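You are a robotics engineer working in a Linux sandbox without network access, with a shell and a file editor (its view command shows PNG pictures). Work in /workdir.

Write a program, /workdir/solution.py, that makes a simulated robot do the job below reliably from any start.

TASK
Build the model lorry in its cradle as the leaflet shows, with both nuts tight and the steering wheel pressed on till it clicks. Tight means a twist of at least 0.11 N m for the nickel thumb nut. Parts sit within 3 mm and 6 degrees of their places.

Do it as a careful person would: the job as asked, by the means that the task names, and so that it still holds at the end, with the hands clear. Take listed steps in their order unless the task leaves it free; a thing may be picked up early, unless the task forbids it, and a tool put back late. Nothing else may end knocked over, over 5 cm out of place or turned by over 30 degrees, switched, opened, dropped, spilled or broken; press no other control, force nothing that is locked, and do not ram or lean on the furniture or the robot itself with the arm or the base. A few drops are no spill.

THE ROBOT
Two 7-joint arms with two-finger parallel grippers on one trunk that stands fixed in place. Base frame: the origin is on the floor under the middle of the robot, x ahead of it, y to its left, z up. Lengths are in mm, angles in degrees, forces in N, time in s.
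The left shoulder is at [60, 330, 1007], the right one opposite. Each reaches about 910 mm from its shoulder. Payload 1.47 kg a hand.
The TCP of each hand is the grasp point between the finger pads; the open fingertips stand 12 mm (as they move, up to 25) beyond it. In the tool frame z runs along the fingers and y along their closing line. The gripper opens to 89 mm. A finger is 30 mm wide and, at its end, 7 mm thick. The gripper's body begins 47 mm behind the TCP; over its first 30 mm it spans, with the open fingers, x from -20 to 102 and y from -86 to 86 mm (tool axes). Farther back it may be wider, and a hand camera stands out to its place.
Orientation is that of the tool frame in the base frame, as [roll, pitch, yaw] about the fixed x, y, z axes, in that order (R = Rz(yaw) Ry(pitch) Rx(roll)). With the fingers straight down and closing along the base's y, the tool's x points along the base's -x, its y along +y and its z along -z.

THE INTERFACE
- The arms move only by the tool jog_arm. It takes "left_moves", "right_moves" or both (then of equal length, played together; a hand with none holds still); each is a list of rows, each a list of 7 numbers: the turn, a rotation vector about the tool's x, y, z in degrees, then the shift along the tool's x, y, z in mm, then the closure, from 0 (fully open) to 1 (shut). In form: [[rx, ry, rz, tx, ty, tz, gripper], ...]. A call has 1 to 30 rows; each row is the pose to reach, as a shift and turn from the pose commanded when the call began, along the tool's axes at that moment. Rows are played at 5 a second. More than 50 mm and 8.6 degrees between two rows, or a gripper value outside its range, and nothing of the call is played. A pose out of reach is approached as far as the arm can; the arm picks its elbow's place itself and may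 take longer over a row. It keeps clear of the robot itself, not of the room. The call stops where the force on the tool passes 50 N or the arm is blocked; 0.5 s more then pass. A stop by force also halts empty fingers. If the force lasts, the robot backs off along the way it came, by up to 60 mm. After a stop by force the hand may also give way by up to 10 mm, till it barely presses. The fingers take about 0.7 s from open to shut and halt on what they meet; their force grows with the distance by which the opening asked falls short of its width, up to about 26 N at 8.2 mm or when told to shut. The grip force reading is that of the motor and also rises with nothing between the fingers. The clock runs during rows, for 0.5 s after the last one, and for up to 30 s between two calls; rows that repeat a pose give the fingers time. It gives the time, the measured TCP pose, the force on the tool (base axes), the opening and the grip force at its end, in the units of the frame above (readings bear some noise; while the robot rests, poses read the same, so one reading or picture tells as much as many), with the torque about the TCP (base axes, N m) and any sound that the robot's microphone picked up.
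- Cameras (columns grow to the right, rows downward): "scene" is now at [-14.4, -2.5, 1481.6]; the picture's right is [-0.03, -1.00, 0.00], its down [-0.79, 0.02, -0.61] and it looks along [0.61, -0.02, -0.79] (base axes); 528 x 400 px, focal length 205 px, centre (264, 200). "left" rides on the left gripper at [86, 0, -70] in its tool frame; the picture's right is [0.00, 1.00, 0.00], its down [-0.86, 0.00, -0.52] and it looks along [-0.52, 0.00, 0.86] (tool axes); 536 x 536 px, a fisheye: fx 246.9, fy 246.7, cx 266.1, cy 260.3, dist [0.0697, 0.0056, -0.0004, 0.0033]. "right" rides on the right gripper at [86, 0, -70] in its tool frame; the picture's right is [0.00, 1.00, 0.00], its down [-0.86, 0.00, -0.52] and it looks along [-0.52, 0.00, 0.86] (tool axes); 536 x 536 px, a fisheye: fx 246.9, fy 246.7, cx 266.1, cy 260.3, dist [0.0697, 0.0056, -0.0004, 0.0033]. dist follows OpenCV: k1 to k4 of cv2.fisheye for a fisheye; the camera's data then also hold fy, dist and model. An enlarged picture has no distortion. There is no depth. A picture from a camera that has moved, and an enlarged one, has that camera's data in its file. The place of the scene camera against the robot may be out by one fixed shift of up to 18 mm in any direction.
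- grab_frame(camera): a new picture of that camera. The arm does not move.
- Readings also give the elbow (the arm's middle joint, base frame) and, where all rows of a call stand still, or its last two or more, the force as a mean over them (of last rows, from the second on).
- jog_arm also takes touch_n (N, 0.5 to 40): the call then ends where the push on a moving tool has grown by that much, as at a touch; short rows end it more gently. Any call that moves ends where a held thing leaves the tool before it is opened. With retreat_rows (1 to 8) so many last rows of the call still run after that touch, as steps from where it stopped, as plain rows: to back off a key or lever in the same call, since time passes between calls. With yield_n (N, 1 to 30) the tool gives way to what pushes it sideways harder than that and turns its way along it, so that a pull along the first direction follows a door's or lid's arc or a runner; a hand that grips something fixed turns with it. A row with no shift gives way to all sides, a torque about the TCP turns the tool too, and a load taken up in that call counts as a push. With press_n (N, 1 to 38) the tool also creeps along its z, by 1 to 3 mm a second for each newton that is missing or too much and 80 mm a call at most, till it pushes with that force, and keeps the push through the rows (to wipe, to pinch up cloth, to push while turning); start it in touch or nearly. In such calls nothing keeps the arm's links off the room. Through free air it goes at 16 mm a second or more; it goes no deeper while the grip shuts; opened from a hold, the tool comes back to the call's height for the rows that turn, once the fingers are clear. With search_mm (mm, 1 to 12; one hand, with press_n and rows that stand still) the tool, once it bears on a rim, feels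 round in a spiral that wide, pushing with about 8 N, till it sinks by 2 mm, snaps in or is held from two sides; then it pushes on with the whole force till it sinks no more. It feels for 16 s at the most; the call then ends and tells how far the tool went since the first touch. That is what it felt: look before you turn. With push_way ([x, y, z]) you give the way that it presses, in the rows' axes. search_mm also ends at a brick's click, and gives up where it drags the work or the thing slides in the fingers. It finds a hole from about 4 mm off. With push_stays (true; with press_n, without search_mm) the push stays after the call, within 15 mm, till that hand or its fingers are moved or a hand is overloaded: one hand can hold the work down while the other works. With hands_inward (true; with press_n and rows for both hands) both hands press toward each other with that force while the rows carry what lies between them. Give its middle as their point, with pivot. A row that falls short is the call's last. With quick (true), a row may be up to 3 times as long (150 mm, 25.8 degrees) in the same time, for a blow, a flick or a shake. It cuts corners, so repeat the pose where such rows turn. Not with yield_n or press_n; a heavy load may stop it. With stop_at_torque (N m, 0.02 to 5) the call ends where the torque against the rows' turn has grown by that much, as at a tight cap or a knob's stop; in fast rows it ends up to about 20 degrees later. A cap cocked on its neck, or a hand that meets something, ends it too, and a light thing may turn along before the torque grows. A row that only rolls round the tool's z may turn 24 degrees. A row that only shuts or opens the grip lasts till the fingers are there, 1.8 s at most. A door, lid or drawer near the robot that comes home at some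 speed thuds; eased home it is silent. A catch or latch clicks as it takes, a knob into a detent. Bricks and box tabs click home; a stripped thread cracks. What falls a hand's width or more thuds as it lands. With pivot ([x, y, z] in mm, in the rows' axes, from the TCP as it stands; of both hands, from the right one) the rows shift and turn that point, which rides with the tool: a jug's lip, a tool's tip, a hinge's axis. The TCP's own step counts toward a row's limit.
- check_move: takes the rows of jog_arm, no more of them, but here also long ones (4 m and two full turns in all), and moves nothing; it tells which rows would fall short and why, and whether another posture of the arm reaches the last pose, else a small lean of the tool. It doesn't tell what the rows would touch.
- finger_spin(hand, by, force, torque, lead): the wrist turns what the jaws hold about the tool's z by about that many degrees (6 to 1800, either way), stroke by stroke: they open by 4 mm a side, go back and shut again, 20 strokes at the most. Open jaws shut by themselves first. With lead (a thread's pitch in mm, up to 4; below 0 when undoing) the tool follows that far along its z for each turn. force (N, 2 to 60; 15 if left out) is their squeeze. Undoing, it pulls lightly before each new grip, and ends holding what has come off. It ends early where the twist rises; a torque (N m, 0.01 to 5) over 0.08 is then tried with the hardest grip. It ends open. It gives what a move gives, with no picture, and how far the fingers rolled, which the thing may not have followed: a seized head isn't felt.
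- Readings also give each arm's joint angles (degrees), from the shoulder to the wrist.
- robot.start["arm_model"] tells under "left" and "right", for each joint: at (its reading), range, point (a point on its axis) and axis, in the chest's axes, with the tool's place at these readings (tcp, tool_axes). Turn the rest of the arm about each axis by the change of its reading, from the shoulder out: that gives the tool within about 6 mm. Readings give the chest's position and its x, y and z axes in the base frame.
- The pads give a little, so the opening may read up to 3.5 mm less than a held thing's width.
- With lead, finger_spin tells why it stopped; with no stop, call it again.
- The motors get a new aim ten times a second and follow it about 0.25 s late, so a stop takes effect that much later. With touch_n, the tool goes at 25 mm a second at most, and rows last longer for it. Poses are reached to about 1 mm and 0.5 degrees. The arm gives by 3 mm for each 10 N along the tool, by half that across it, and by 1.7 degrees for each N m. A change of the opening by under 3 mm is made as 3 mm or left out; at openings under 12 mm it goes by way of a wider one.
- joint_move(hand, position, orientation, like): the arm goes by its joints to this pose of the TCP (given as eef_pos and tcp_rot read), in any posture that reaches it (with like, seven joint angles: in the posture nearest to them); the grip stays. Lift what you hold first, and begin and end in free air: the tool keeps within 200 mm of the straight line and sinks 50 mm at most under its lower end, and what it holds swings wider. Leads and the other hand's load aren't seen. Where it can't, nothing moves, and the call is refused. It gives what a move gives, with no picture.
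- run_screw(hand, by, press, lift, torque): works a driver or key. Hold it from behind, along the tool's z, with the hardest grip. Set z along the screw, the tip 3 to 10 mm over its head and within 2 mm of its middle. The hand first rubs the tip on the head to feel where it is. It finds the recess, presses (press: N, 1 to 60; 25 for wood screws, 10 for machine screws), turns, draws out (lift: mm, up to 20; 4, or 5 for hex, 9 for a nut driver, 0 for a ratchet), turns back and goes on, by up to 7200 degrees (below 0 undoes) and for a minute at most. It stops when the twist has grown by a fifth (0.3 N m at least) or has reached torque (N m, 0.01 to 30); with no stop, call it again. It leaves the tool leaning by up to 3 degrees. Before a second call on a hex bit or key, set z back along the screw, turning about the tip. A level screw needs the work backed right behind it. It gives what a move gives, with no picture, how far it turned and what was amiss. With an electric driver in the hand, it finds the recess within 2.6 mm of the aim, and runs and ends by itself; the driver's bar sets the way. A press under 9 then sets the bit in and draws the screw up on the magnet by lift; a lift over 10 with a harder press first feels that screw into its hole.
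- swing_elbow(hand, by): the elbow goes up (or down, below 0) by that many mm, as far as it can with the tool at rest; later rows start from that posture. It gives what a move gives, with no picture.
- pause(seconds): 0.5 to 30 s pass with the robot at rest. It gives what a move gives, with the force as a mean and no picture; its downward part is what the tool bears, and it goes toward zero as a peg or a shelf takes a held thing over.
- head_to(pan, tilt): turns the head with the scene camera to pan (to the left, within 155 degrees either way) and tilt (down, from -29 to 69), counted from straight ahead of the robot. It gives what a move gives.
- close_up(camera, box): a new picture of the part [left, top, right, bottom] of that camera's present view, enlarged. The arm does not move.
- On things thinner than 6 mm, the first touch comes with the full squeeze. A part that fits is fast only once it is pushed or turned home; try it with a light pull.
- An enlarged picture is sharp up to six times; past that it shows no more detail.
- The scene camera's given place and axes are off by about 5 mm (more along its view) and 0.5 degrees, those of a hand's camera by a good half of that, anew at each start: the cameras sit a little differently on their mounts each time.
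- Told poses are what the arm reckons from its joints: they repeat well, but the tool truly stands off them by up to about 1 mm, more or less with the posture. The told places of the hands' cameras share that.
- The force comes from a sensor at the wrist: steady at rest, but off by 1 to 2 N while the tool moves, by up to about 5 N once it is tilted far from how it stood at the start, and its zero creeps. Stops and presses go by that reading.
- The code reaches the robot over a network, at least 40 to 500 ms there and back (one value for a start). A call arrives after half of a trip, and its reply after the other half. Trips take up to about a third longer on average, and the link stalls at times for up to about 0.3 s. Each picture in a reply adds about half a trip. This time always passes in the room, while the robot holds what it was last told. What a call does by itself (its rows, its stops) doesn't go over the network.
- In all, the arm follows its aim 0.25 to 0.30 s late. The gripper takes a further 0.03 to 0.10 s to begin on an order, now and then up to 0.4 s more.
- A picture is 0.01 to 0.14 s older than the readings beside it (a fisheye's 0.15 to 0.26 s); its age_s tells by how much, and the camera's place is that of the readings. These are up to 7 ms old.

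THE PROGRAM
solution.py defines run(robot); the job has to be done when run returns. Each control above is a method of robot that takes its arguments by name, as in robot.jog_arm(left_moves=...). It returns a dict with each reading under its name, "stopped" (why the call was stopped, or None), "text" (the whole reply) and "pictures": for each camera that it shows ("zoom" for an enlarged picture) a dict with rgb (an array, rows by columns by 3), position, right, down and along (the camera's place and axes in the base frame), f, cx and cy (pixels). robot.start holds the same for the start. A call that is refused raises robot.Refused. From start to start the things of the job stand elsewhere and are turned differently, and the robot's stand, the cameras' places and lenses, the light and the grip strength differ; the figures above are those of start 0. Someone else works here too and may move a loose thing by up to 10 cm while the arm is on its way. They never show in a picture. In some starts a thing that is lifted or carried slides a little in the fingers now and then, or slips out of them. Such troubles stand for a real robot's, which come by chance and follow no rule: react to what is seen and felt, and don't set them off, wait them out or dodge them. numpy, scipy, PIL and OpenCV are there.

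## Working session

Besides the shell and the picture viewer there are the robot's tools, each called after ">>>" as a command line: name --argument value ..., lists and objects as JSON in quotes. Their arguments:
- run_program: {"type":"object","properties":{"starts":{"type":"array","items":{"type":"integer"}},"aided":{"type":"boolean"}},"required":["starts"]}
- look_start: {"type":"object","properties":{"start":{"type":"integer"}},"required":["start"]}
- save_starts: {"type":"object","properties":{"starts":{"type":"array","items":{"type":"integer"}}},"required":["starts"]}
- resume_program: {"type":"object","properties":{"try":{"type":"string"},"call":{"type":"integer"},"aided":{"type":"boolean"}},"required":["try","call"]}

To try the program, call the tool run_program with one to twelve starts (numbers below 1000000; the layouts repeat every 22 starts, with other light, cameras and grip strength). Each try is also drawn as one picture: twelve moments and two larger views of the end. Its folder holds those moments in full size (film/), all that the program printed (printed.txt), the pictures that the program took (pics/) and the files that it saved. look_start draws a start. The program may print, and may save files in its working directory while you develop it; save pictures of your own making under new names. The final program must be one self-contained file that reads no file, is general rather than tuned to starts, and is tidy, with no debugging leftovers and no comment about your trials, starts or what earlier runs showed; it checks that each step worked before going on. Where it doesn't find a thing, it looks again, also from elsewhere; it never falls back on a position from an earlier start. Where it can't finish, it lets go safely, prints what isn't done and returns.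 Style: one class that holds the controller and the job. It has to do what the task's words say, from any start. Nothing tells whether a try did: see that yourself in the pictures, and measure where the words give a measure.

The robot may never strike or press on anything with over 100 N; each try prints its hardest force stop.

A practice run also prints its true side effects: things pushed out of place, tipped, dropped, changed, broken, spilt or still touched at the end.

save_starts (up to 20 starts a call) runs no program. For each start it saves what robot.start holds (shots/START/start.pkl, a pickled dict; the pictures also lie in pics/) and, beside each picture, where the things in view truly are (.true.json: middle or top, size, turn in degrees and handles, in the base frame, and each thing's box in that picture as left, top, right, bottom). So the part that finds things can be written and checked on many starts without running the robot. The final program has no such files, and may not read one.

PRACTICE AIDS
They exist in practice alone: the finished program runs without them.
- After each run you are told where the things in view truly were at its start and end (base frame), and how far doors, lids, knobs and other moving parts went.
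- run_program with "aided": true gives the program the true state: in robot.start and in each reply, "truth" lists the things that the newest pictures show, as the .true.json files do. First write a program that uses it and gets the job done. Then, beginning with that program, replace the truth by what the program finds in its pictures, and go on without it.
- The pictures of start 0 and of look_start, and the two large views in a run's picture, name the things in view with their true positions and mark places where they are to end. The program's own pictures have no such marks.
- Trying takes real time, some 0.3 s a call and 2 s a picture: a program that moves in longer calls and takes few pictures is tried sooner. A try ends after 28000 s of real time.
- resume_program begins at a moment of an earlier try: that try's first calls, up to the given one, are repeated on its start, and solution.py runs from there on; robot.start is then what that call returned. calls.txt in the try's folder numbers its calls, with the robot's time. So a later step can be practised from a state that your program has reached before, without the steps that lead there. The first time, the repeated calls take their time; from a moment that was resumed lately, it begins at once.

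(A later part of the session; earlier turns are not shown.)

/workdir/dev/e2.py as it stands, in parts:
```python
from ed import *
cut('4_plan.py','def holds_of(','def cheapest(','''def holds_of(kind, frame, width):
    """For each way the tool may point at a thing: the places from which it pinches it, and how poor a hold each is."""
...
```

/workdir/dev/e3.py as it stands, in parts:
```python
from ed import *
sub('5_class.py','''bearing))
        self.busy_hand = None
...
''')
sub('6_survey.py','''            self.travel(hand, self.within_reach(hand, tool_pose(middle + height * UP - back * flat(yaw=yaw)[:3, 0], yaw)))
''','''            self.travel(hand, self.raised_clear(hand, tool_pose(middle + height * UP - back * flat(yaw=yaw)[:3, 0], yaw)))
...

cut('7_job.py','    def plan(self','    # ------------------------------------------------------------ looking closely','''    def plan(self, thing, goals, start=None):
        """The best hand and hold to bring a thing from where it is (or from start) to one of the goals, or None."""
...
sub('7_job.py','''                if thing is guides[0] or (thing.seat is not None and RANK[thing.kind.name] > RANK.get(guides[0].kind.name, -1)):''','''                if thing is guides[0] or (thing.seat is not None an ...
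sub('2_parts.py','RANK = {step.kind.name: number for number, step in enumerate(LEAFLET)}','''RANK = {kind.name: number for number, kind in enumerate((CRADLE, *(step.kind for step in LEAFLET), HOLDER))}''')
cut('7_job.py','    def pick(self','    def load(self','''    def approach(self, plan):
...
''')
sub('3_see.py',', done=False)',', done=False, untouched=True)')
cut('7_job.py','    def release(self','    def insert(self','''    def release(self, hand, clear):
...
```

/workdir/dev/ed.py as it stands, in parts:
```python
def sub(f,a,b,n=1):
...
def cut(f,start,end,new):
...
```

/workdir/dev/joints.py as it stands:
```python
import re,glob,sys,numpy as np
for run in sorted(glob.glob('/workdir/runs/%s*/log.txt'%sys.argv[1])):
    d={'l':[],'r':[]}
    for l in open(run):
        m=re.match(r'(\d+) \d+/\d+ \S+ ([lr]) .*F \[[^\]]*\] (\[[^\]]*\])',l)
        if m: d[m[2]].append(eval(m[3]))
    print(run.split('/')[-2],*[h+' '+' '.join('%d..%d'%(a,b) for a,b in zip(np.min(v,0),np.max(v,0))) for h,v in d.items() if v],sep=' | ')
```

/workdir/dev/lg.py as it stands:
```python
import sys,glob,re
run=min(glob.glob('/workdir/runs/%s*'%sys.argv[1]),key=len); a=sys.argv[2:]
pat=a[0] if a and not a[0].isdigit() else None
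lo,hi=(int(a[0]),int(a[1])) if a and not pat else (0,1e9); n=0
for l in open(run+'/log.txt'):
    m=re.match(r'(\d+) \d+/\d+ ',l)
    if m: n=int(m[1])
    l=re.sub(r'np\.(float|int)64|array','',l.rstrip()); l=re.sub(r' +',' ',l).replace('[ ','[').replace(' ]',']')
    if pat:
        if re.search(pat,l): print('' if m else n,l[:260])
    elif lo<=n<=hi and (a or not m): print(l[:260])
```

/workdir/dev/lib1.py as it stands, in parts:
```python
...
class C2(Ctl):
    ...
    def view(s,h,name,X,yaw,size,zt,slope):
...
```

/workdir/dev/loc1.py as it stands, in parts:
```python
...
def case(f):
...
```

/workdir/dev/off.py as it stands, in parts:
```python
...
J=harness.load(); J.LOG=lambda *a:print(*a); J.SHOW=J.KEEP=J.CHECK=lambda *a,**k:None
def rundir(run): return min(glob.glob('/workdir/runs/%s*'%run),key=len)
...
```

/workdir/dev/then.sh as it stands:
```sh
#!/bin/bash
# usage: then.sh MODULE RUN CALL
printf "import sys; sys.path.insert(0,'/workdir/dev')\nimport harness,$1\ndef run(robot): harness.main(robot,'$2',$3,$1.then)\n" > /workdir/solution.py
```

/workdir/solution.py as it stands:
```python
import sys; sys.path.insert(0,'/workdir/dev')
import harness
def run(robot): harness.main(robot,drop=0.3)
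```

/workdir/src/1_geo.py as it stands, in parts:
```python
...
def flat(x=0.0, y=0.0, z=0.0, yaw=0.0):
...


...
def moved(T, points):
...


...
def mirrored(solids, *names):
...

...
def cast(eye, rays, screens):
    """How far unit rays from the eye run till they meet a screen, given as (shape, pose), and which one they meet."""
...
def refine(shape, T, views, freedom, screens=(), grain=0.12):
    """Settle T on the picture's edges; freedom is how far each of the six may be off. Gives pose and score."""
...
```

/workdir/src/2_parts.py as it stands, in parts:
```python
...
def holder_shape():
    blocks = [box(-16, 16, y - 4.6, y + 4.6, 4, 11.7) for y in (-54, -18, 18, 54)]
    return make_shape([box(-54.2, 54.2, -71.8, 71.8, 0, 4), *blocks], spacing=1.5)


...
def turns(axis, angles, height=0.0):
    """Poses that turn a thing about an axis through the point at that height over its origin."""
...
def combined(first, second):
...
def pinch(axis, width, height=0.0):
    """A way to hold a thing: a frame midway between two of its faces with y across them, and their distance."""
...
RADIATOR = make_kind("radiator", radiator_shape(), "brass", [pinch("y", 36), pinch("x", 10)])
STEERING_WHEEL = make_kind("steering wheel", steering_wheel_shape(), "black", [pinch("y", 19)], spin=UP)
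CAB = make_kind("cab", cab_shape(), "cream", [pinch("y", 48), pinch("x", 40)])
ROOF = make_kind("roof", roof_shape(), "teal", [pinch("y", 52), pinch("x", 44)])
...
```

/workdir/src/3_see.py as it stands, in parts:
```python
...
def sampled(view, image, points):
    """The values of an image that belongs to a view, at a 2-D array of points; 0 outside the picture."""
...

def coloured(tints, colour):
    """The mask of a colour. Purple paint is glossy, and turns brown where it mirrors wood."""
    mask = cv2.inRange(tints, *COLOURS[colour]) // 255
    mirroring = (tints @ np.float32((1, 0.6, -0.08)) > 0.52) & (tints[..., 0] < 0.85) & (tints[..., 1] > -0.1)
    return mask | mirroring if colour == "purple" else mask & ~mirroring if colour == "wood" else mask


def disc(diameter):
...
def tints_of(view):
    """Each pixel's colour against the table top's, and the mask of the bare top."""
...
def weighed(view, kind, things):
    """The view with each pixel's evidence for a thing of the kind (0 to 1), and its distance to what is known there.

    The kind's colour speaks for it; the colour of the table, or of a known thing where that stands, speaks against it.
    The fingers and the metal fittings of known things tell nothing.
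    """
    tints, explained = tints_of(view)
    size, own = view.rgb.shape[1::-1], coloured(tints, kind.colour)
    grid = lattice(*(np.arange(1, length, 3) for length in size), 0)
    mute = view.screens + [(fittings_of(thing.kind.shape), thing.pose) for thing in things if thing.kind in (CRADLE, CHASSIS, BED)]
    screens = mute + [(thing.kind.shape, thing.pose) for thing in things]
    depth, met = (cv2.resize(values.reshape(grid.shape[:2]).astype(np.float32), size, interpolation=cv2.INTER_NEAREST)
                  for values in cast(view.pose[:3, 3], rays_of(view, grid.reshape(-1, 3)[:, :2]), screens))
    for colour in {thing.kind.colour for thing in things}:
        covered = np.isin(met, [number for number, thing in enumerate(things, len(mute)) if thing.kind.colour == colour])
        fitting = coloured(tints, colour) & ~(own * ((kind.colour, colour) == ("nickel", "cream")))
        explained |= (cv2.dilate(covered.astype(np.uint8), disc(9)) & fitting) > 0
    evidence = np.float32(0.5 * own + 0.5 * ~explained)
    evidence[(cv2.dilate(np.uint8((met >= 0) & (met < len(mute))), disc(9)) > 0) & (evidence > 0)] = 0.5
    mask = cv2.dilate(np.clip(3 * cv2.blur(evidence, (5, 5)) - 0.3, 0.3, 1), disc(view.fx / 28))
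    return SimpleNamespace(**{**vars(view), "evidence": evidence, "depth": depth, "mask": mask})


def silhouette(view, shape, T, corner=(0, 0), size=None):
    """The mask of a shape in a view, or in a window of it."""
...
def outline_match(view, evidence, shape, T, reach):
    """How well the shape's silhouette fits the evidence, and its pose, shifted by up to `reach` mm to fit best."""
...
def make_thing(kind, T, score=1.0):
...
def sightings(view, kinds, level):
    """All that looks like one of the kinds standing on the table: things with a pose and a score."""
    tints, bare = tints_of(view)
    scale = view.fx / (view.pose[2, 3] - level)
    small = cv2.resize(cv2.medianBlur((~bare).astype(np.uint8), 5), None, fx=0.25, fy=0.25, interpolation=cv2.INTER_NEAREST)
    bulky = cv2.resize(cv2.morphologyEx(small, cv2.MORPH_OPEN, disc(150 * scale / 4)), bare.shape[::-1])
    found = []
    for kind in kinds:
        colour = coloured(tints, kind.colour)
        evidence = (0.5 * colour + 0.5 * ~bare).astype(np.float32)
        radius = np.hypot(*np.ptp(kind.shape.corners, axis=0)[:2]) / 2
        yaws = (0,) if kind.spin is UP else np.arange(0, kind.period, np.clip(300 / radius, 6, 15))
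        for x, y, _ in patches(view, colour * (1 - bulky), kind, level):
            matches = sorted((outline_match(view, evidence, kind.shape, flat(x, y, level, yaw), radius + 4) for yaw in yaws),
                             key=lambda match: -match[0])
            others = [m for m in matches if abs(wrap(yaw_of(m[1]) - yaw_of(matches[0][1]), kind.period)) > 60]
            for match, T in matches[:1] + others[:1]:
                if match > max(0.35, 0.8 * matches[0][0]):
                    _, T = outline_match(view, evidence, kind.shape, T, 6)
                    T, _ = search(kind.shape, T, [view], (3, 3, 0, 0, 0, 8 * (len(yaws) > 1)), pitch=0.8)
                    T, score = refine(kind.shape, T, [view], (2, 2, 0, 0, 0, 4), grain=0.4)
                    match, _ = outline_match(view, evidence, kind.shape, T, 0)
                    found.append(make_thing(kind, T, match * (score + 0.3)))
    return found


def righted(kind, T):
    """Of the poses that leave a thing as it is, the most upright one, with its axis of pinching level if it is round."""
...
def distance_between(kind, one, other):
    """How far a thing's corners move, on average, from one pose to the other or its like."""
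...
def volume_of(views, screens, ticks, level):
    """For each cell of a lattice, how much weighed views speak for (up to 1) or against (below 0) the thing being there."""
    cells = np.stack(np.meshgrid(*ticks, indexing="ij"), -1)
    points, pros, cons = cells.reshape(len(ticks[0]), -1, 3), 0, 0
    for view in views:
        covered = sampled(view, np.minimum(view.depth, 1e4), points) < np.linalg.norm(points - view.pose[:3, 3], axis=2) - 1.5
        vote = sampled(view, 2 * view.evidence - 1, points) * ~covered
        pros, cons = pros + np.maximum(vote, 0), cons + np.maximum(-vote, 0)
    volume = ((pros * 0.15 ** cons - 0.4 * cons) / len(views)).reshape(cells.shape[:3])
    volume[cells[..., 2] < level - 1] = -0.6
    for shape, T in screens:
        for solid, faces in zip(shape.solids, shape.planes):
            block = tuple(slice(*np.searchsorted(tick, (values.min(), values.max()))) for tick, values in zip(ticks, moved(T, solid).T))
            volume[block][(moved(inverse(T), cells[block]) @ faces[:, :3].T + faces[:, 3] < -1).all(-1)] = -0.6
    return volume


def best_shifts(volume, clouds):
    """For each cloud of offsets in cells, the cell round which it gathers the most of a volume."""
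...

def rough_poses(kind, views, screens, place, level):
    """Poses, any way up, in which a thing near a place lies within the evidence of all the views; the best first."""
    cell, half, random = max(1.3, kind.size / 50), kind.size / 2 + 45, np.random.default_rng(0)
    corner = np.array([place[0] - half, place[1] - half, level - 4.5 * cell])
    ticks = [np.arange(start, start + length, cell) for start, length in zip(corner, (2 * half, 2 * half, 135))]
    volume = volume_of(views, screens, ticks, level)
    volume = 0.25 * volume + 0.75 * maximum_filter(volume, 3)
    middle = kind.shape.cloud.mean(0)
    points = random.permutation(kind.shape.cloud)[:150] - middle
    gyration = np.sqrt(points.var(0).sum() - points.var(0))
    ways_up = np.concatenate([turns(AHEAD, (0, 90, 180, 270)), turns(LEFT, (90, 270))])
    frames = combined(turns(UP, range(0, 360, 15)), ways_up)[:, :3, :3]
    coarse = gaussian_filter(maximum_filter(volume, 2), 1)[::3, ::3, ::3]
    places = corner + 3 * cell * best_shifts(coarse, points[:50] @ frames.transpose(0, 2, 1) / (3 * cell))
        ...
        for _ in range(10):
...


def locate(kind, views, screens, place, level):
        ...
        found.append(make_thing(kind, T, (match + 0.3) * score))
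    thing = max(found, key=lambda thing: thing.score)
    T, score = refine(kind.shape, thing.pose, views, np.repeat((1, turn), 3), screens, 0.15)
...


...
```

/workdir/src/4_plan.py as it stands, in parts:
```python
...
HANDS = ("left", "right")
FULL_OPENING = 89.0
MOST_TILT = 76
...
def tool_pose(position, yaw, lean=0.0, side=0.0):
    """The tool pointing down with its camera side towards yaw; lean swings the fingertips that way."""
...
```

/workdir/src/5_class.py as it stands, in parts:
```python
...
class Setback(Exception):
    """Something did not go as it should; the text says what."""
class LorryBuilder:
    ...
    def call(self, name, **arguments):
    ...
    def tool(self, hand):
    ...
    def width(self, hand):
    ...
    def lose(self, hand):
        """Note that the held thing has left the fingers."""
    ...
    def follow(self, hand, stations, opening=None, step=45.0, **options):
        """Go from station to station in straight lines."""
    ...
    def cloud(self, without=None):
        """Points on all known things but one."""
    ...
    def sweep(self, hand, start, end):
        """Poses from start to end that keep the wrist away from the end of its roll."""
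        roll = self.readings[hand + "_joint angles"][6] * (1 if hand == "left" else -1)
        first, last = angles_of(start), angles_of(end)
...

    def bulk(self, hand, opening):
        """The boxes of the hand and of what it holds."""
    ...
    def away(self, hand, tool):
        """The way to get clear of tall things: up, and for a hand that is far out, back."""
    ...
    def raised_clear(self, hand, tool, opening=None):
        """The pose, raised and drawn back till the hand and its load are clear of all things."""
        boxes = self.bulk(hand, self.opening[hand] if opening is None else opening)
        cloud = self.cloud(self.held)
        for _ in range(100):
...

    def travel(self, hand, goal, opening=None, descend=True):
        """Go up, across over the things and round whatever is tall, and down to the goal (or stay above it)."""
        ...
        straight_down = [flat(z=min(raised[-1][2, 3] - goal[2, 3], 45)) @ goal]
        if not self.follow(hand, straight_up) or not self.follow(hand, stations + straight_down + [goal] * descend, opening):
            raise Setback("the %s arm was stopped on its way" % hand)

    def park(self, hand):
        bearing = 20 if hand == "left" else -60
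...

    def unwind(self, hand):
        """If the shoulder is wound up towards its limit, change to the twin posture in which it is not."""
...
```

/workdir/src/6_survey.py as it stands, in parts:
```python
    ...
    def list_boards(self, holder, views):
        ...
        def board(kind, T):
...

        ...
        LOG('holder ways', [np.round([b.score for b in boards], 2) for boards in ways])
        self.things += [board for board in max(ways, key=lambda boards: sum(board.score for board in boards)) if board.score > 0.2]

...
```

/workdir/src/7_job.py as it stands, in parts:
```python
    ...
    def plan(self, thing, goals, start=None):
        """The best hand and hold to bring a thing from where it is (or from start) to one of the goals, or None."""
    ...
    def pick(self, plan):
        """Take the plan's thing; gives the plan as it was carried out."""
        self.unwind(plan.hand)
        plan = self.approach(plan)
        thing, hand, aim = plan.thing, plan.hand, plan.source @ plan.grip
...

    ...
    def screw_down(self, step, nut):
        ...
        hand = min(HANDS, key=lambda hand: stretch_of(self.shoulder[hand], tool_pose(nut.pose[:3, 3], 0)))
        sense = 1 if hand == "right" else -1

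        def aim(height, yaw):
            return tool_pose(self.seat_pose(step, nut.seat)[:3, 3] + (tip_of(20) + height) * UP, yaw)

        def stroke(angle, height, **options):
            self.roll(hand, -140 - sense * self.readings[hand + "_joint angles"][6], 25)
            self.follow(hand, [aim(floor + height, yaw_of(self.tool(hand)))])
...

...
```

View /workdir/m1.png

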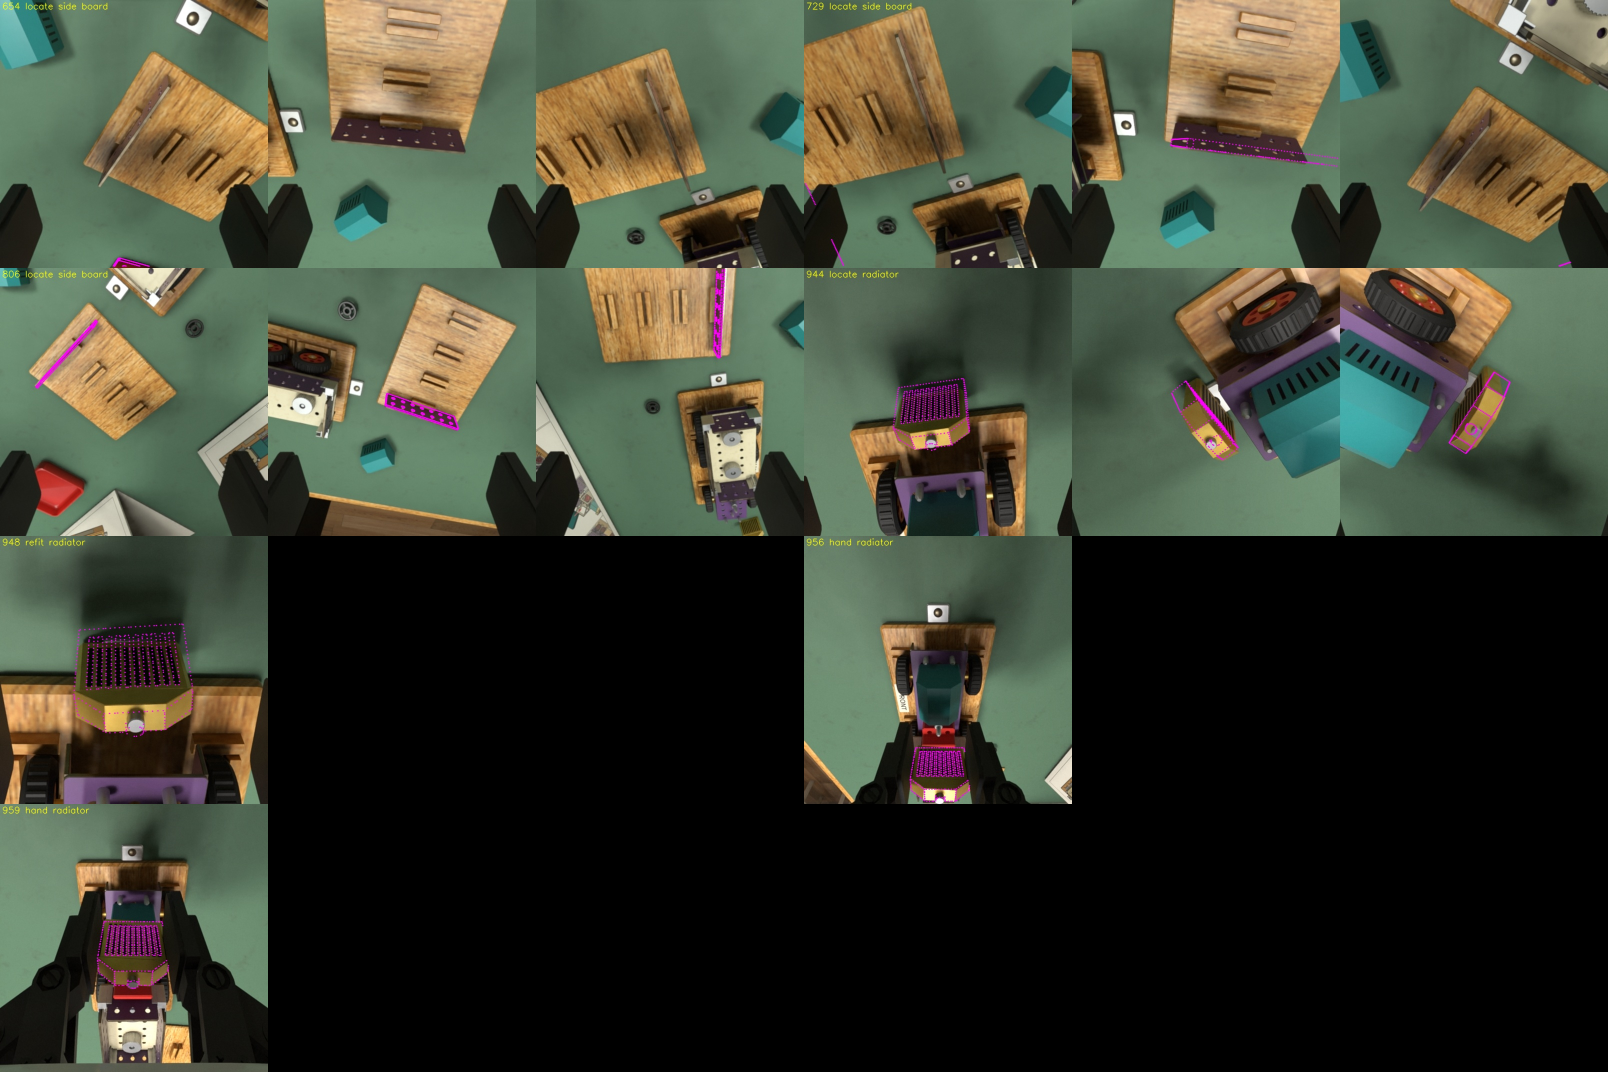

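```bash
cd /workdir && grep -h "holder ways" runs/045_*/log.txt; cat > dev/t2.py <<'E'
from loc1 import *
rows=[]
for c in (654,):
    kind,views,things,place,level,truth=case(rundir('045_start6')+'/dbg/%d_case.pkl'%c)
    for v in views:
        t,b=J.tints_of(v)
        h=[x for x in things if x.kind is J.HOLDER][0]; m=J.silhouette(v,J.HOLDER.shape,h.pose)>0
        print(np.percentile(t[m],[1,5,50,95,99],axis=0).T)
        g=lambda x,lo,hi:np.repeat(np.clip((x-lo)/(hi-lo)*255,0,255).astype(np.uint8)[...,None],3,2)
        rows.append(np.hstack([cv2.resize(i,(370,370)) for i in (v.rgb,g(v.evidence,0,1),g(t[...,0],0.2,.7),g(t[...,1],-.45,.2))]))
cv2.imwrite('m1.png',np.vstack(rows)[...,::-1])
E
python3 dev/t2.py
```

```text
holder ways [array([0.59, 0.54, 0.36, 0.27]), array([0.74, 0.56, 0.66, 0.57])]
holder ways [array([0.56, 0.5 , 0.34, 0.24]), array([0.62, 0.55, 0.7 , 0.67])]
holder ways [array([0.41, 0.32, 0.27, 0.19]), array([0.46, 0.42, 0.54, 0.36])]
holder ways [array([0.46, 0.45, 0.2 , 0.09]), array([0.43, 0.19, 0.58, 0.57])]
[[-0.    0.32  0.49  0.57  0.65]
 [-0.54 -0.42 -0.3  -0.    0.03]
 [-1.15 -0.64  0.11  0.37  0.44]]
[[ 0.01  0.36  0.43  0.59  0.62]
 [-0.45 -0.26 -0.08  0.26  0.32]
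 [-0.95 -0.78  0.25  0.45  0.49]]
[[-0.01  0.34  0.51  0.58  0.65]
 [-0.54 -0.43 -0.32 -0.06  0.01]
 [-1.22 -0.69  0.04  0.29  0.37]]
```

View /workdir/m1.png

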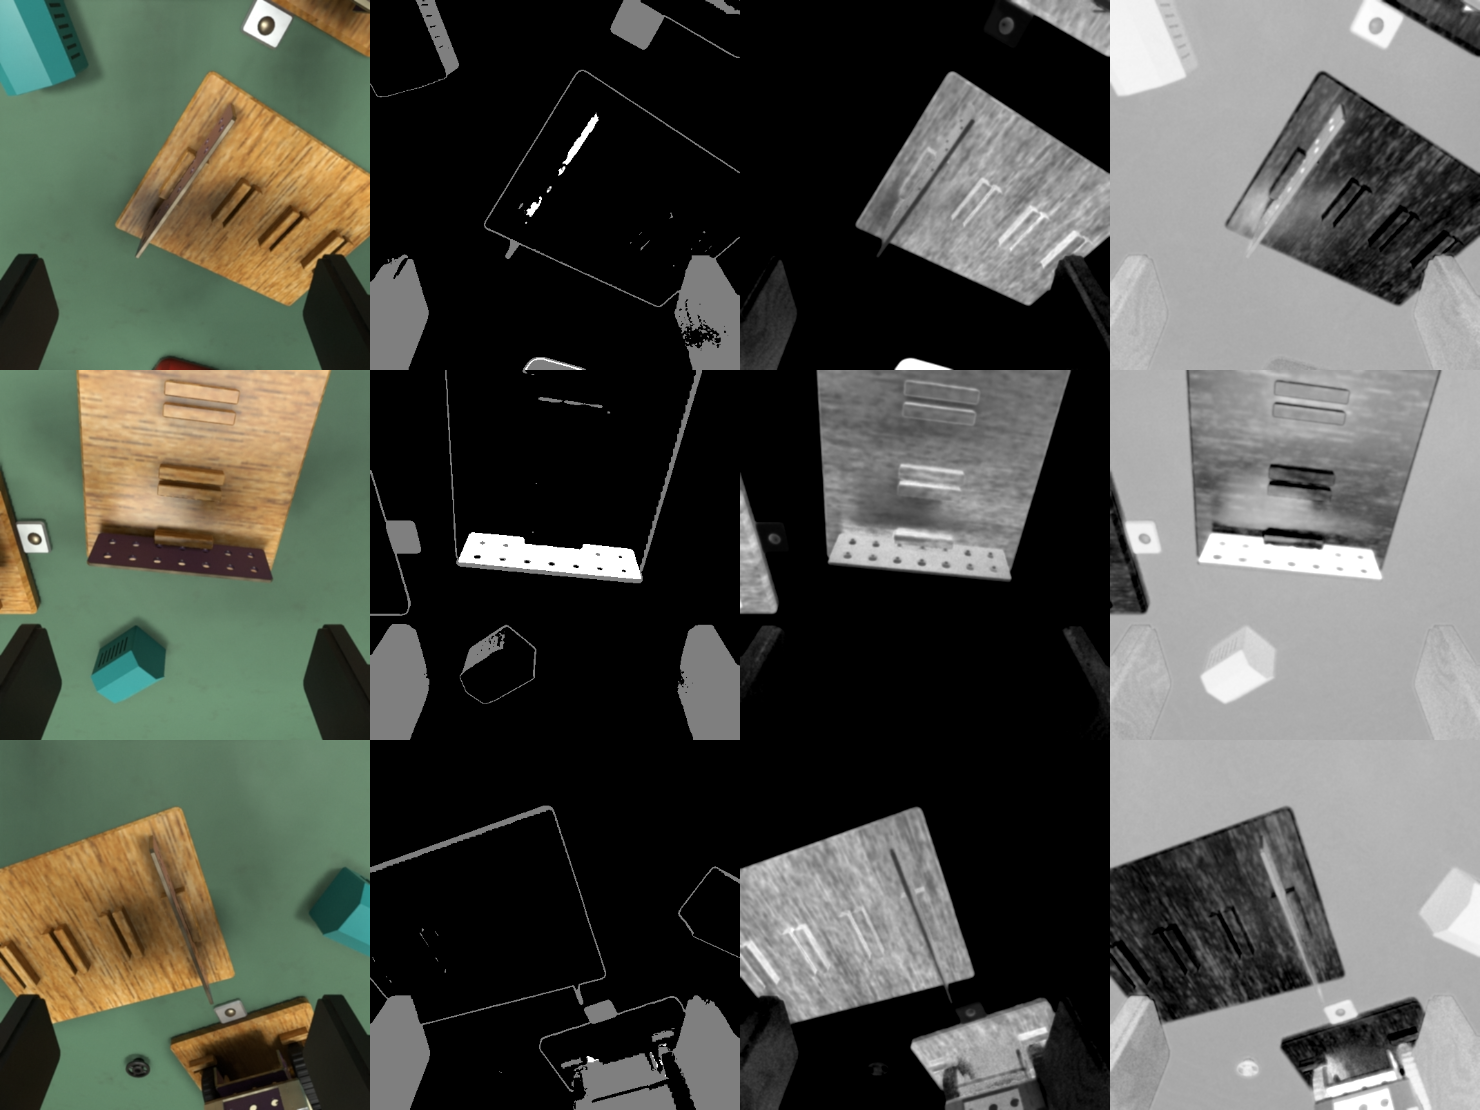

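```bash
cd /workdir && python3 dev/joints.py 045; ls runs/045_start10/state_* | tr '\n' ' ' | sed 's/runs.045_start10.state_//g'; echo; ls runs/045_start6/state_* | tr '\n' ' ' | sed 's/runs.045_start6.state_//g'; echo; python3 dev/lg.py 045_start6 128 145 | grep jog | cut -c1-150; cat runs/045_start6/calls.txt | sed -n 128,133p | cut -c1-100
```

```text
045_start1 | l -4..151 -57..73 -159..37 43..149 -36..73 16..105 -140..139 | r -156..43 -69..77 -18..150 39..129 -55..70 46..110 -152..115
045_start10 | l -4..71 -47..62 -35..19 36..126 -25..15 37..97 -135..120 | r -176..173 -96..94 -150..120 59..175 -11..146 24..154 -176..141
045_start4 | l -2..68 -58..62 -40..16 40..125 -34..15 78..104 -133..120 | r -142..0 -79..100 -5..162 98..179 -91..78 24..141 -154..175
045_start6 | l -124..176 -87..101 -136..148 43..142 -110..47 38..137 -152..163 | r -157..83 -48..86 -48..145 35..129 -102..8 44..133 -143..167
000.pkl 063.pkl 079.pkl 083.pkl 098.pkl 110.pkl 125.pkl 129.pkl 144.pkl 149.pkl 167.pkl 179.pkl 194.pkl 198.pkl 211.pkl 223.pkl 244.pkl 255.pkl 294.pkl 312.pkl 351.pkl 369.pkl 374.pkl 415.pkl 432.pkl 437.pkl 478.pkl 493.pkl 499.pkl 515.pkl 519.pkl 534.pkl 538.pkl 554.pkl 558.pkl 573.pkl 590.pkl 605.pkl 610.pkl 626.pkl 631.pkl 643.pkl 655.pkl 656.pkl 668.pkl 669.pkl 681.pkl 682.pkl 694.pkl 695.pkl 707.pkl 708.pkl 720.pkl 721.pkl 733.pkl 734.pkl 746.pkl 747.pkl 759.pkl 760.pkl 
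000.pkl 070.pkl 083.pkl 095.pkl 1029.pkl 1064.pkl 1080.pkl 1088.pkl 110.pkl 1107.pkl 1115.pkl 1132.pkl 114.pkl 1144.pkl 1159.pkl 118.pkl 130.pkl 153.pkl 171.pkl 175.pkl 190.pkl 204.pkl 219.pkl 231.pkl 247.pkl 251.pkl 265.pkl 277.pkl 293.pkl 298.pkl 316.pkl 321.pkl 338.pkl 343.pkl 384.pkl 402.pkl 407.pkl 449.pkl 465.pkl 469.pkl 497.pkl 498.pkl 510.pkl 525.pkl 533.pkl 546.pkl 589.pkl 604.pkl 612.pkl 624.pkl 774.pkl 806.pkl 821.pkl 829.pkl 843.pkl 855.pkl 870.pkl 879.pkl 894.pkl 898.pkl 914.pkl 944.pkl 960.pkl 993.pkl 
128 192/292 jog_a l 2 [534.6, 291.3, 825.0] [-179.8, 0.2, 7.4] w 88.7 F [0.2, 0.0, 0.3] [121, -32, -113, 123, -40, 51, 40]
129 194/297 jog_a l 20 [535.0, 290.5, 825.0] [179.6, -0.2, 122.5] w 88.7 F [0.5, 0.0, 0.2] [139, -19, -133, 126, -21, 43, 143]
131 202/304 jog_a l 2 [534.9, 290.5, 825.0] [179.6, -0.2, 122.5] w 88.7 F [0.2, 0.0, 0.2] [139, -19, -133, 126, -21, 43, 143]
132 203/309 jog_a l 21 [516.9, 293.2, 1120.7] [179.9, 0.0, -4.9] w 88.7 F [0.4, 0.1, -0.1] [122, 6, -121, 95, 5, 88, -4]
133 204/310 jog_a l 2 [516.8, 293.3, 1120.6] [179.9, 0.0, -4.9] w 88.7 F [0.5, 0.0, 0.0] [122, 6, -121, 95, 5, 88, -4]
134 205/314 jog_a l 12 [529.5, 285.0, 823.1] [179.9, -0.3, 16.9] w 49.9 F [0.3, 0.0, 0.2] [135, -20, -129, 126, -23, 43, 39]
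136 207/316 jog_a l 2 [529.5, 285.0, 823.2] [179.9, -0.3, 16.9] w 49.9 F [0.4, 0.1, 0.1] [135, -20, -129, 126, -23, 43, 39]
137 208/318 jog_a l 5 [528.4, 287.1, 810.2] [179.7, 0.4, 16.9] w 18.9 F [0.5, 0.0, 0.1] [136, -22, -130, 127, -25, 42, 40]
138 208/320 jog_a l 2 {'touch_n': 3} [528.7, 286.5, 783.6] [-179.9, 0.1, 16.9] w 18.9 F [0.6, -0.1, 0.2] [139, -26, -134, 127, -30, 39, 44]
139 209/322 jog_a l 4 {'touch_n': 3} [528.7, 287.4, 776.8] [-179.9, 0.1, 16.9] w 18.9 F [0.4, 0.2, 0.3] [141, -26, -136, 127, -30, 38, 43]
140 210/324 jog_a l 2 [528.7, 287.4, 776.8] [-179.9, 0.1, 16.9] w 4.0 F [0.4, 0.1, 0.2] [141, -26, -136, 127, -30, 38, 44]
141 211/325 jog_a l 3 [528.3, 286.9, 822.0] [-179.8, -0.1, 16.9] w 4.0 F [0.5, 0.0, -0.4] [135, -20, -129, 127, -23, 43, 39]
142 213/328 jog_a l 12 [588.5, -30.1, 806.7] [-179.9, -0.3, 0.7] w 4.0 F [0.6, -0.1, -0.4] [175, -63, -117, 78, -57, 72, 63]
144 215/331 jog_a l 2 [588.5, -30.2, 807.0] [-179.9, -0.2, 0.7] w 4.0 F [0.5, -0.1, -0.3] [175, -63, -117, 78, -57, 72, 63]
145 216/332 jog_a l 6 [621.3, -29.8, 803.1] [-179.9, -0.2, 0.2] w 4.0 F [0.0, 0.0, -0.5] [175, -84, -91, 66, -85, 91, 62] {'left hand out of reach, ap
128 292.4 s jog_arm
129 297.3 s jog_arm
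130 297.6 s close_up
131 304.1 s jog_arm
132 309.1 s jog_arm
133 310.5 s jog_arm
```

```bash
cd /workdir && cat > dev/exp2.py <<'E'
import numpy as np
def then(J,b,x):
    h='left'; R=b.readings
    def show(tag): print(tag,np.round(R[h+'_joint angles']).astype(int).tolist(),np.round(R[h+'_elbow']).tolist(),round(R['t']))
    def goto(r,z,br,yaw=0,lean=0):
        p=b.shoulder[h]+J.flat(yaw=br)[:3,0]*r
        try: b.travel(h,J.tool_pose((*p[:2],b.level+z),br+yaw,lean))
        except J.Setback as e: print(e)
        show('goto %d %d %d %d %d'%(r,z,br,yaw,lean))
    def jm(like):
        try: b.call('joint_move',hand=h,position=R[h+'_eef_pos'],orientation=R[h+'_tcp_rot'],like=like)
        except J.Setback as e: print(e)
        show('jm %s'%np.round(like).astype(int).tolist())
    def sw(by):
        try: b.call('swing_elbow',hand=h,by=by)
        except J.Setback as e: print(e)
        show('swing %d'%by)
    goto(460,380,-5)
    j=R[h+'_joint angles']; jm([-5,j[1],0,j[3],0,j[5],0])
    goto(540,380,-5); sw(300)
    j=R[h+'_joint angles']; jm([-5,20,0,j[3],0,j[5],0])
    goto(680,130,-35); goto(680,130,-35,110); goto(680,130,-35,-110); goto(300,130,-5,-110); goto(300,130,-5,110); sw(300); goto(300,130,-5,0); goto(680,130,-35,0); sw(300)
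    goto(540,380,-5); sw(300)
    j=R[h+'_joint angles']; jm([-5,20,0,j[3],0,j[5],0])
    goto(360,380,-5); sw(300)
    j=R[h+'_joint angles']; jm([-5,-20,0,j[3],0,j[5],0])
    goto(680,130,-35)
E
dev/then.sh exp2 045_start6 130
```

```text
(no output)
```

>>> resume_program --try "045_start6" --call 130

```text
start 6: the program ran to its end; ended at 386 s after 35 calls; force stops 0; side effects: none; picture: runs/046_start6/film.png
truly, at the start (base frame, mm): wheel set middle [490.0, 214.0, 759.0], turned 95.0 degrees; wheel set middle [577.0, 287.0, 759.0], turned -13.0 degrees; wheel set middle [502.0, 43.0, 759.0], turned -49.0 degrees; lorry chassis middle [703.0, 88.0, 768.0], turned -56.0 degrees; brass radiator middle [594.0, 176.0, 757.0], turned -72.0 degrees; teal bonnet middle [540.0, -169.0, 755.0], turned -50.0 degrees; red seat middle [665.0, 282.0, 753.0], turned 41.0 degrees; cream cab middle [734.0, 245.0, 769.0], turned 155.0 degrees; teal cab roof middle [827.0, 262.0, 747.0], turned -23.0 degrees; load bed middle [532.0, -324.0, 753.0], turned -138.0 degrees; side board middle [631.0, -206.0, 758.0], turned -96.0 degrees; side board middle [667.0, -209.0, 758.0], turned -96.0 degrees; end board middle [703.0, -213.0, 758.0], turned -96.0 degrees; end board middle [739.0, -217.0, 758.0], turned -96.0 degrees; steering wheel middle [718.0, -98.0, 744.0], turned 37.0 degrees; nickel thumb nut middle [809.0, -69.0, 745.0], turned -119.0 degrees
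truly, at the end (base frame, mm): wheel set middle [529.0, 286.0, 759.0], turned 107.0 degrees; wheel set middle [632.0, 65.0, 769.0], turned -90.0 degrees; wheel set middle [502.0, 43.0, 759.0], turned -49.0 degrees; lorry chassis middle [703.0, 88.0, 768.0], turned -56.0 degrees; brass radiator middle [594.0, 176.0, 757.0], turned -72.0 degrees; teal bonnet middle [540.0, -169.0, 755.0], turned -50.0 degrees; red seat middle [665.0, 282.0, 753.0], turned 41.0 degrees; cream cab middle [734.0, 245.0, 769.0], turned 155.0 degrees; teal cab roof middle [827.0, 262.0, 747.0], turned -23.0 degrees; load bed middle [532.0, -324.0, 753.0], turned -138.0 degrees; side board middle [631.0, -206.0, 758.0], turned -96.0 degrees; side board middle [667.0, -209.0, 758.0], turned -96.0 degrees; end board middle [703.0, -213.0, 758.0], turned -96.0 degrees; end board middle [739.0, -217.0, 758.0], turned -96.0 degrees; steering wheel middle [718.0, -98.0, 744.0], turned 37.0 degrees; nickel thumb nut middle [809.0, -69.0, 745.0], turned -119.0 degrees
goto 460 380 -5 0 0 [122, 6, -121, 95, 5, 88, -4] [96.0, 303.0, 1301.0] 306
jm [-5, 6, 0, 95, 0, 88, 0] [11, -3, -6, 95, 0, 88, 0] [98.0, 328.0, 1302.0] 309
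goto 540 380 -5 0 0 [10, 14, -6, 74, 2, 92, -1] [182.0, 314.0, 1278.0] 312
swing 300 [10, 14, -6, 74, 2, 92, -1] [182.0, 314.0, 1278.0] 314
jm [-5, 20, 0, 74, 0, 92, 0] [2, 14, 4, 74, -1, 92, 1] [183.0, 322.0, 1278.0] 315
goto 680 130 -35 0 0 [27, 50, 14, 60, -11, 72, 5] [282.0, 201.0, 1157.0] 320
goto 680 130 -35 110 0 [38, 49, -6, 62, 4, 70, 108] [263.0, 176.0, 1162.0] 326
goto 680 130 -35 -110 0 [18, 53, 30, 60, -25, 73, -99] [298.0, 222.0, 1149.0] 336
goto 300 130 -5 -110 0 [-18, -27, 23, 158, 14, 48, -122] [-19.0, 283.0, 1290.0] 341
goto 300 130 -5 110 0 [-58, -52, 61, 155, 49, 66, 71] [-15.0, 125.0, 1209.0] 351
swing 300 [-1, -26, 6, 159, 4, 47, 106] [-21.0, 323.0, 1293.0] 353
goto 300 130 -5 0 0 [19, -27, -15, 159, -9, 47, 7] [-17.0, 370.0, 1292.0] 359
goto 680 130 -35 0 0 [36, 49, -1, 61, 1, 70, 0] [268.0, 182.0, 1160.0] 365
swing 300 [36, 49, -1, 61, 1, 70, 0] [268.0, 182.0, 1160.0] 366
goto 540 380 -5 0 0 [15, 15, -13, 74, 4, 92, -3] [182.0, 309.0, 1277.0] 371
swing 300 [15, 15, -13, 74, 4, 92, -3] [182.0, 309.0, 1277.0] 372
jm [-5, 20, 0, 74, 0, 92, 0] [0, 14, 6, 74, -1, 92, 0] [183.0, 324.0, 1278.0] 374
goto 360 380 -5 0 0 [-1, -22, 4, 114, 2, 88, -2] [-3.0, 326.0, 1298.0] 378
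swing 300 [-1, -22, 4, 114, 2, 88, -2] [-3.0, 326.0, 1298.0] 379
jm [-5, -20, 0, 114, 0, 88, 0] [-1, -22, 4, 114, 2, 88, -2] [-3.0, 326.0, 1298.0] 380
goto 680 130 -35 0 0 [25, 50, 18, 61, -14, 71, 6] [286.0, 207.0, 1157.0] 385
```

```bash
cd /workdir/dev && cat > e4.py <<'E'
from ed import *
# posture
cut('5_class.py','    def travel(self','        boxes = self.bulk(hand, self.opening[hand] if opening is None else opening)\n        way,','''    def travel(self, hand, goal, opening=None):
        """Bring the hand to a pose, starting again from a plain posture if the shoulder joint runs out of way."""
        if self.busy_hand not in (None, hand):
            self.park(self.busy_hand)
        self.busy_hand = hand
        arrived = self.cross(hand, goal, opening)
        if not self.readings["stopped"] and (not arrived or abs(self.readings[hand + "_joint angles"][0]) > 160):
            self.unwind(hand)
            arrived = self.cross(hand, goal, opening)
        if not arrived:
            raise Setback("the %s arm was stopped on its way" % hand)

    def cross(self, hand, goal, opening=None):
        """Go up, across over the things and round whatever is tall, and down to the goal; tells whether it got there."""
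''')
cut('5_class.py','        if not self.follow(hand, straight_up) or','    def park(','''        return self.follow(hand, straight_up) and self.follow(hand, stations + straight_down + [goal], opening)

''')
cut('5_class.py','    def unwind(',None,'''    def winding(self, hand):
        """How far the shoulder joint is from facing the hand."""
        return self.readings[hand + "_joint angles"][0] - SENSE[hand] * self.bearing(hand, self.tool(hand)[:3, 3])

    def unwind(self, hand):
        """Where the upper arm can stand upright, turn the shoulder joint to face the hand again."""
        bearing = self.bearing(hand, self.tool(hand)[:3, 3])
        place = self.shoulder[hand] + flat(yaw=bearing)[:3, 0] * 455
        for _ in range(4):
            if self.cross(hand, self.raised_clear(hand, tool_pose((*place[:2], self.level + 330), bearing))):
                break
            self.follow(hand, [flat(*25 * self.away(hand, self.tool(hand))) @ self.tool(hand)], touch_n=4)
        else:
            raise Setback("the %s arm is stuck" % hand)
        self.call("swing_elbow", hand=hand, by=400)
        angles = self.readings[hand + "_joint angles"]
        self.call("joint_move", hand=hand, position=self.readings[hand + "_eef_pos"], orientation=self.readings[hand + "_tcp_rot"],
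                  like=[float(angles[0] - self.winding(hand)), 0, 0, angles[3], 0, angles[5], 0])
        LOG('unwound', np.round(angles), np.round(self.readings[hand + "_joint angles"]))
        if self.held is not None and self.width(hand) < 0.5:
            self.lose(hand)
''')
sub('4_plan.py','FULL_OPENING = 89.0','SENSE = {"left": -1, "right": 1}  # the arms\' joints count as mirror images\nFULL_OPENING = 89.0')
sub('5_class.py','''roll = self.readings[hand + "_joint angles"][6] * (1 if hand == "left" else -1)''','''roll = -SENSE[hand] * self.readings[hand + "_joint angles"][6]''')
sub('7_job.py','''        sense = 1 if hand == "right" else -1

''','\n')
sub('7_job.py','-140 - sense * ','-140 - SENSE[hand] * ')
sub('7_job.py','''        self.unwind(plan.hand)
''','''        if plan.hand == self.busy_hand and abs(self.winding(plan.hand)) > 100:
            self.unwind(plan.hand)
''')
# evidence
sub('3_see.py','''    for colour in {thing.kind.colour for thing in things}:
        covered = np.isin(met, [number for number, thing in enumerate(things, len(mute)) if thing.kind.colour == colour])
        fitting = coloured(tints, colour) & ~(own * ((kind.colour, colour) == ("nickel", "cream")))
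        explained |= (cv2.dilate(covered.astype(np.uint8), disc(9)) & fitting) > 0
    evidence = np.float32(0.5 * own + 0.5 * ~explained)
''','''    against = np.float32(bare)
    for colour in {thing.kind.colour for thing in things}:
        covered = np.isin(met, [number for number, thing in enumerate(things, len(mute)) if thing.kind.colour == colour])
        doubt = (tints[..., 1] > MIRRORED.get((kind.colour, colour), np.inf)) * (0.5 + 0.5 * own)
        against = np.maximum(against, (cv2.dilate(covered.astype(np.uint8), disc(9)) & coloured(tints, colour)) * (1 - doubt))
    evidence = np.float32(0.5 * own + 0.5 * (1 - against))
''')
sub('3_see.py','tints, explained = tints_of(view)\n    size','tints, bare = tints_of(view)\n    size')
sub('3_see.py','''def coloured(''','''# Glossy things take on the colour beside them, but stay bluer than this.
MIRRORED = {("nickel", "cream"): 0.05, ("purple", "wood"): -0.17}


def coloured(''')
sub('3_see.py','''        vote = sampled(view, 2 * view.evidence - 1, points) * ~covered
        pros, cons = pros + np.maximum(vote, 0), cons + np.maximum(-vote, 0)
''','''        vote = sampled(view, np.float32(np.interp(view.evidence, (0, 0.25, 0.5, 1), (-1, -0.1, 0, 1))), points) * ~covered
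        pros, cons = pros + np.maximum(vote, 0), cons + np.maximum(-vote, 0)
''')
cut('3_see.py','def rough_poses(','    thing = max(found, key','''def climb(volume, points, frames, places, spreads, tilting):
    """Move poses of points, in a volume's cells, by shrinking random steps to where they gather most; the best first."""
    gyration, random = np.sqrt(points.var(0).sum() - points.var(0)), np.random.default_rng(0)
    for spread in spreads:
        smooth = gaussian_filter(volume, max(0.6 * spread, 0.6))
        for _ in range(9):
            steps = random.normal(size=(2, len(places), 20, 3)) * spread * np.linspace(0, 1, 20)[:, None]
            swings, vertical = steps[0] / gyration, frames[:, None, 2]
            if not tilting:
                swings = vertical * (swings * vertical).sum(2, keepdims=True)
            frames = frames[:, None] @ Rotation.from_rotvec(swings.reshape(-1, 3)).as_matrix().reshape(-1, 20, 3, 3)
            places = places[:, None] + steps[1]
            index = np.moveaxis(np.rint(frames @ points.T + places[..., None]).astype(int), 2, 0)
            scores = smooth.ravel()[np.ravel_multi_index(index, smooth.shape, mode="clip")].mean(-1)
            best = np.arange(len(places)), scores.argmax(1)
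            frames, places, scores = frames[best], places[best], scores[best]
    return [(frames[i], places[i]) for i in np.argsort(-scores)]


def gap_below(kind, T, screens, level):
    """How far a thing could fall till it meets the table or a screen."""
    points = moved(T, kind.shape.cloud[::3])
    eye = points.mean(0) + 1e4 * UP
    distance = np.linalg.norm(points - eye, axis=1)
    return min((cast(eye, (points - eye) / distance[:, None], screens)[0] - distance).min(), points[:, 2].min() - level)


def rough_poses(kind, views, screens, place, level):
    """Poses in which a thing near a place lies within the evidence of all views: tilted any way, and on each of its sides."""
    cell, half = max(1.3, kind.size / 50), kind.size / 2 + 45
    corner = np.array([place[0] - half, place[1] - half, level - 4.5 * cell])
    ticks = [np.arange(start, start + length, cell) for start, length in zip(corner, (2 * half, 2 * half, 135))]
    volume = volume_of(views, screens, ticks, level)
    volume = 0.25 * volume + 0.75 * maximum_filter(volume, 3)
    middle = kind.shape.cloud.mean(0)
    points = (np.random.default_rng(0).permutation(kind.shape.cloud)[:150] - middle) / cell
    sides = np.concatenate([turns(AHEAD, (0, 90, 180, 270)), turns(LEFT, (90, 270))])
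    frames = combined(turns(UP, range(0, 360, 15)), sides)[:, :3, :3]
    coarse = gaussian_filter(maximum_filter(volume, 2), 1)[::3, ::3, ::3]
    places = 3.0 * best_shifts(coarse, points[:50] @ frames.transpose(0, 2, 1) / 3)
    spreads, poses = (kind.size / cell / 20, kind.size / cell / 40, 0.4), []
    for tilting, wanted, group in [(False, 2, slice(side, None, 6)) for side in range(6)] + [(True, 8, slice(None))]:
        wanted += len(poses)
        for frame, position in climb(volume, points, frames[group], places[group], spreads, tilting)[:60 if tilting else 8]:
            T = righted(kind, np.block([[frame, (corner + cell * position - frame @ middle)[:, None]], [np.eye(4)[3]]]))
            gap = 0 if tilting else gap_below(kind, T, screens, level)
            T = flat(z=-gap * (-5 < gap < 9)) @ T
            if all(distance_between(kind, T, other) > max(2.5, kind.size / 25) for other in poses):
                poses.append(T)
            if len(poses) == wanted:
                break
    return poses


def locate(kind, views, screens, place, level):
    """The thing of the kind, any way up, that fits weighed views of a place best."""
    turn, found = np.degrees(6 / kind.size), []
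    for T in rough_poses(kind, views, screens, place, level):
        for grain in (0.6, 0.4, 0.25):
            T, score = refine(kind.shape, T, views, np.repeat((1, turn), 3) * grain * 8, screens, grain)
        match = np.mean([outline_match(view, view.evidence, kind.shape, T, 0)[0] for view in views])
        resting = moved(T, kind.shape.corners)[:, 2].min() > level - 2 and gap_below(kind, T, screens, level) < 4
        found.append(make_thing(kind, T, (match + 0.3) * score * (1 if resting else 0.75)))
''')
sub('2_parts.py','''    blocks = [box(-16, 16, y - 4.6, y + 4.6, 4, 11.7) for y in (-54, -18, 18, 54)]
''','''    blocks = [cheek + y * LEFT for cheek in mirrored([box(-16, 16, 1.3, 4.6, 4, 11.7)], "y") for y in (-54, -18, 18, 54)]
''')
sub('2_parts.py','[pinch("y", 19)], spin=UP)\nCAB','[pinch("y", 19), pinch("y", 8.4)], spin=UP)\nCAB')
sub('6_survey.py','''        self.things += [board for board in max(ways, key=lambda boards: sum(board.score for board in boards)) if board.score > 0.2]''','''        boards = max(ways, key=lambda boards: sum(board.score for board in boards))
        self.things += [board for board in boards if board.score > 0.2 or not self.searches]''')
E
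python3 e4.py; cd ..; time OMP_NUM_THREADS=1 OPENBLAS_NUM_THREADS=1 python3 dev/locall.py '045_start(1/dbg/(160|518)|10/dbg/(110|179|223|294|351|655)|4/dbg/(112|200|247|327|336|399|430|309)|6/dbg/(231|277|497|510|589|654|729|806|855|944|690))'
```

```text
045_start1 160 chassis 0.72 tilt 0 err 5 off 30 z49 tilt 0
045_start1 518 radiator 0.95 tilt 0 err 3 off 4 z17 tilt 0
045_start10 110 wheel set 0.77 tilt 0 err 2 off 9 z19 tilt 2
045_start10 179 chassis 0.73 tilt 179 err 27 off 30 z49 tilt 0
045_start10 223 nut 0.69 tilt 0 at [ 351. -456.  745.]
045_start10 294 nut 0.66 tilt 0 at [ 398. -700.  745.]
045_start10 351 nut 0.63 tilt 86 at [ 393. -697.  749.]
045_start10 655 steering wheel 0.83 tilt 178 err 1 off 6 z4 tilt 180
045_start4 112 wheel set 0.55 tilt 9 err 2 off 6 z25 tilt 9
045_start4 200 load bed 0.75 tilt 6 err 4 off 8 z15 tilt 6
045_start4 247 load bed 0.74 tilt 0 err 3 off 7 z14 tilt 2
045_start4 309 nut 0.11 tilt 84 err 238 off 265 z65 tilt 90
045_start4 327 nut 0.41 tilt 85 err 1 off 48 z65 tilt 90
045_start4 336 nut 0.41 tilt 74 err 2 off 38 z65 tilt 90
045_start4 399 nut 0.24 tilt 74 err 96 off 163 z65 tilt 90
045_start4 430 nut 0.23 tilt 89 err 172 off 156 z65 tilt 90
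045_start6 231 wheel set 0.63 tilt 8 err 1 off 5 z25 tilt 17
045_start6 277 chassis 0.73 tilt 0 err 4 off 92 z28 tilt 1
045_start6 497 end board 0.20 tilt 89 err 192 off 211 z18 tilt 0
045_start6 510 end board 0.69 tilt 0 err 1 off 12 z18 tilt 0
045_start6 589 side board 0.63 tilt 17 err 1 off 63 z82 tilt 17
045_start6 654 side board 0.28 tilt 10 err 11 off 2 z18 tilt 6
045_start6 690 side board 0.22 tilt 86 err 198 off 172 z18 tilt 6
045_start6 729 side board 0.52 tilt 5 err 1 off 25 z18 tilt 6
045_start6 806 side board 0.39 tilt 0 err 1 off 120 z18 tilt 6
045_start6 855 seat 0.86 tilt 0 err 1 off 3 z13 tilt 0
045_start6 944 radiator 0.76 tilt 0 err 3 off 8 z21 tilt 0
real	1m21.100s
user	2m29.532s
sys	0m2.327s
```

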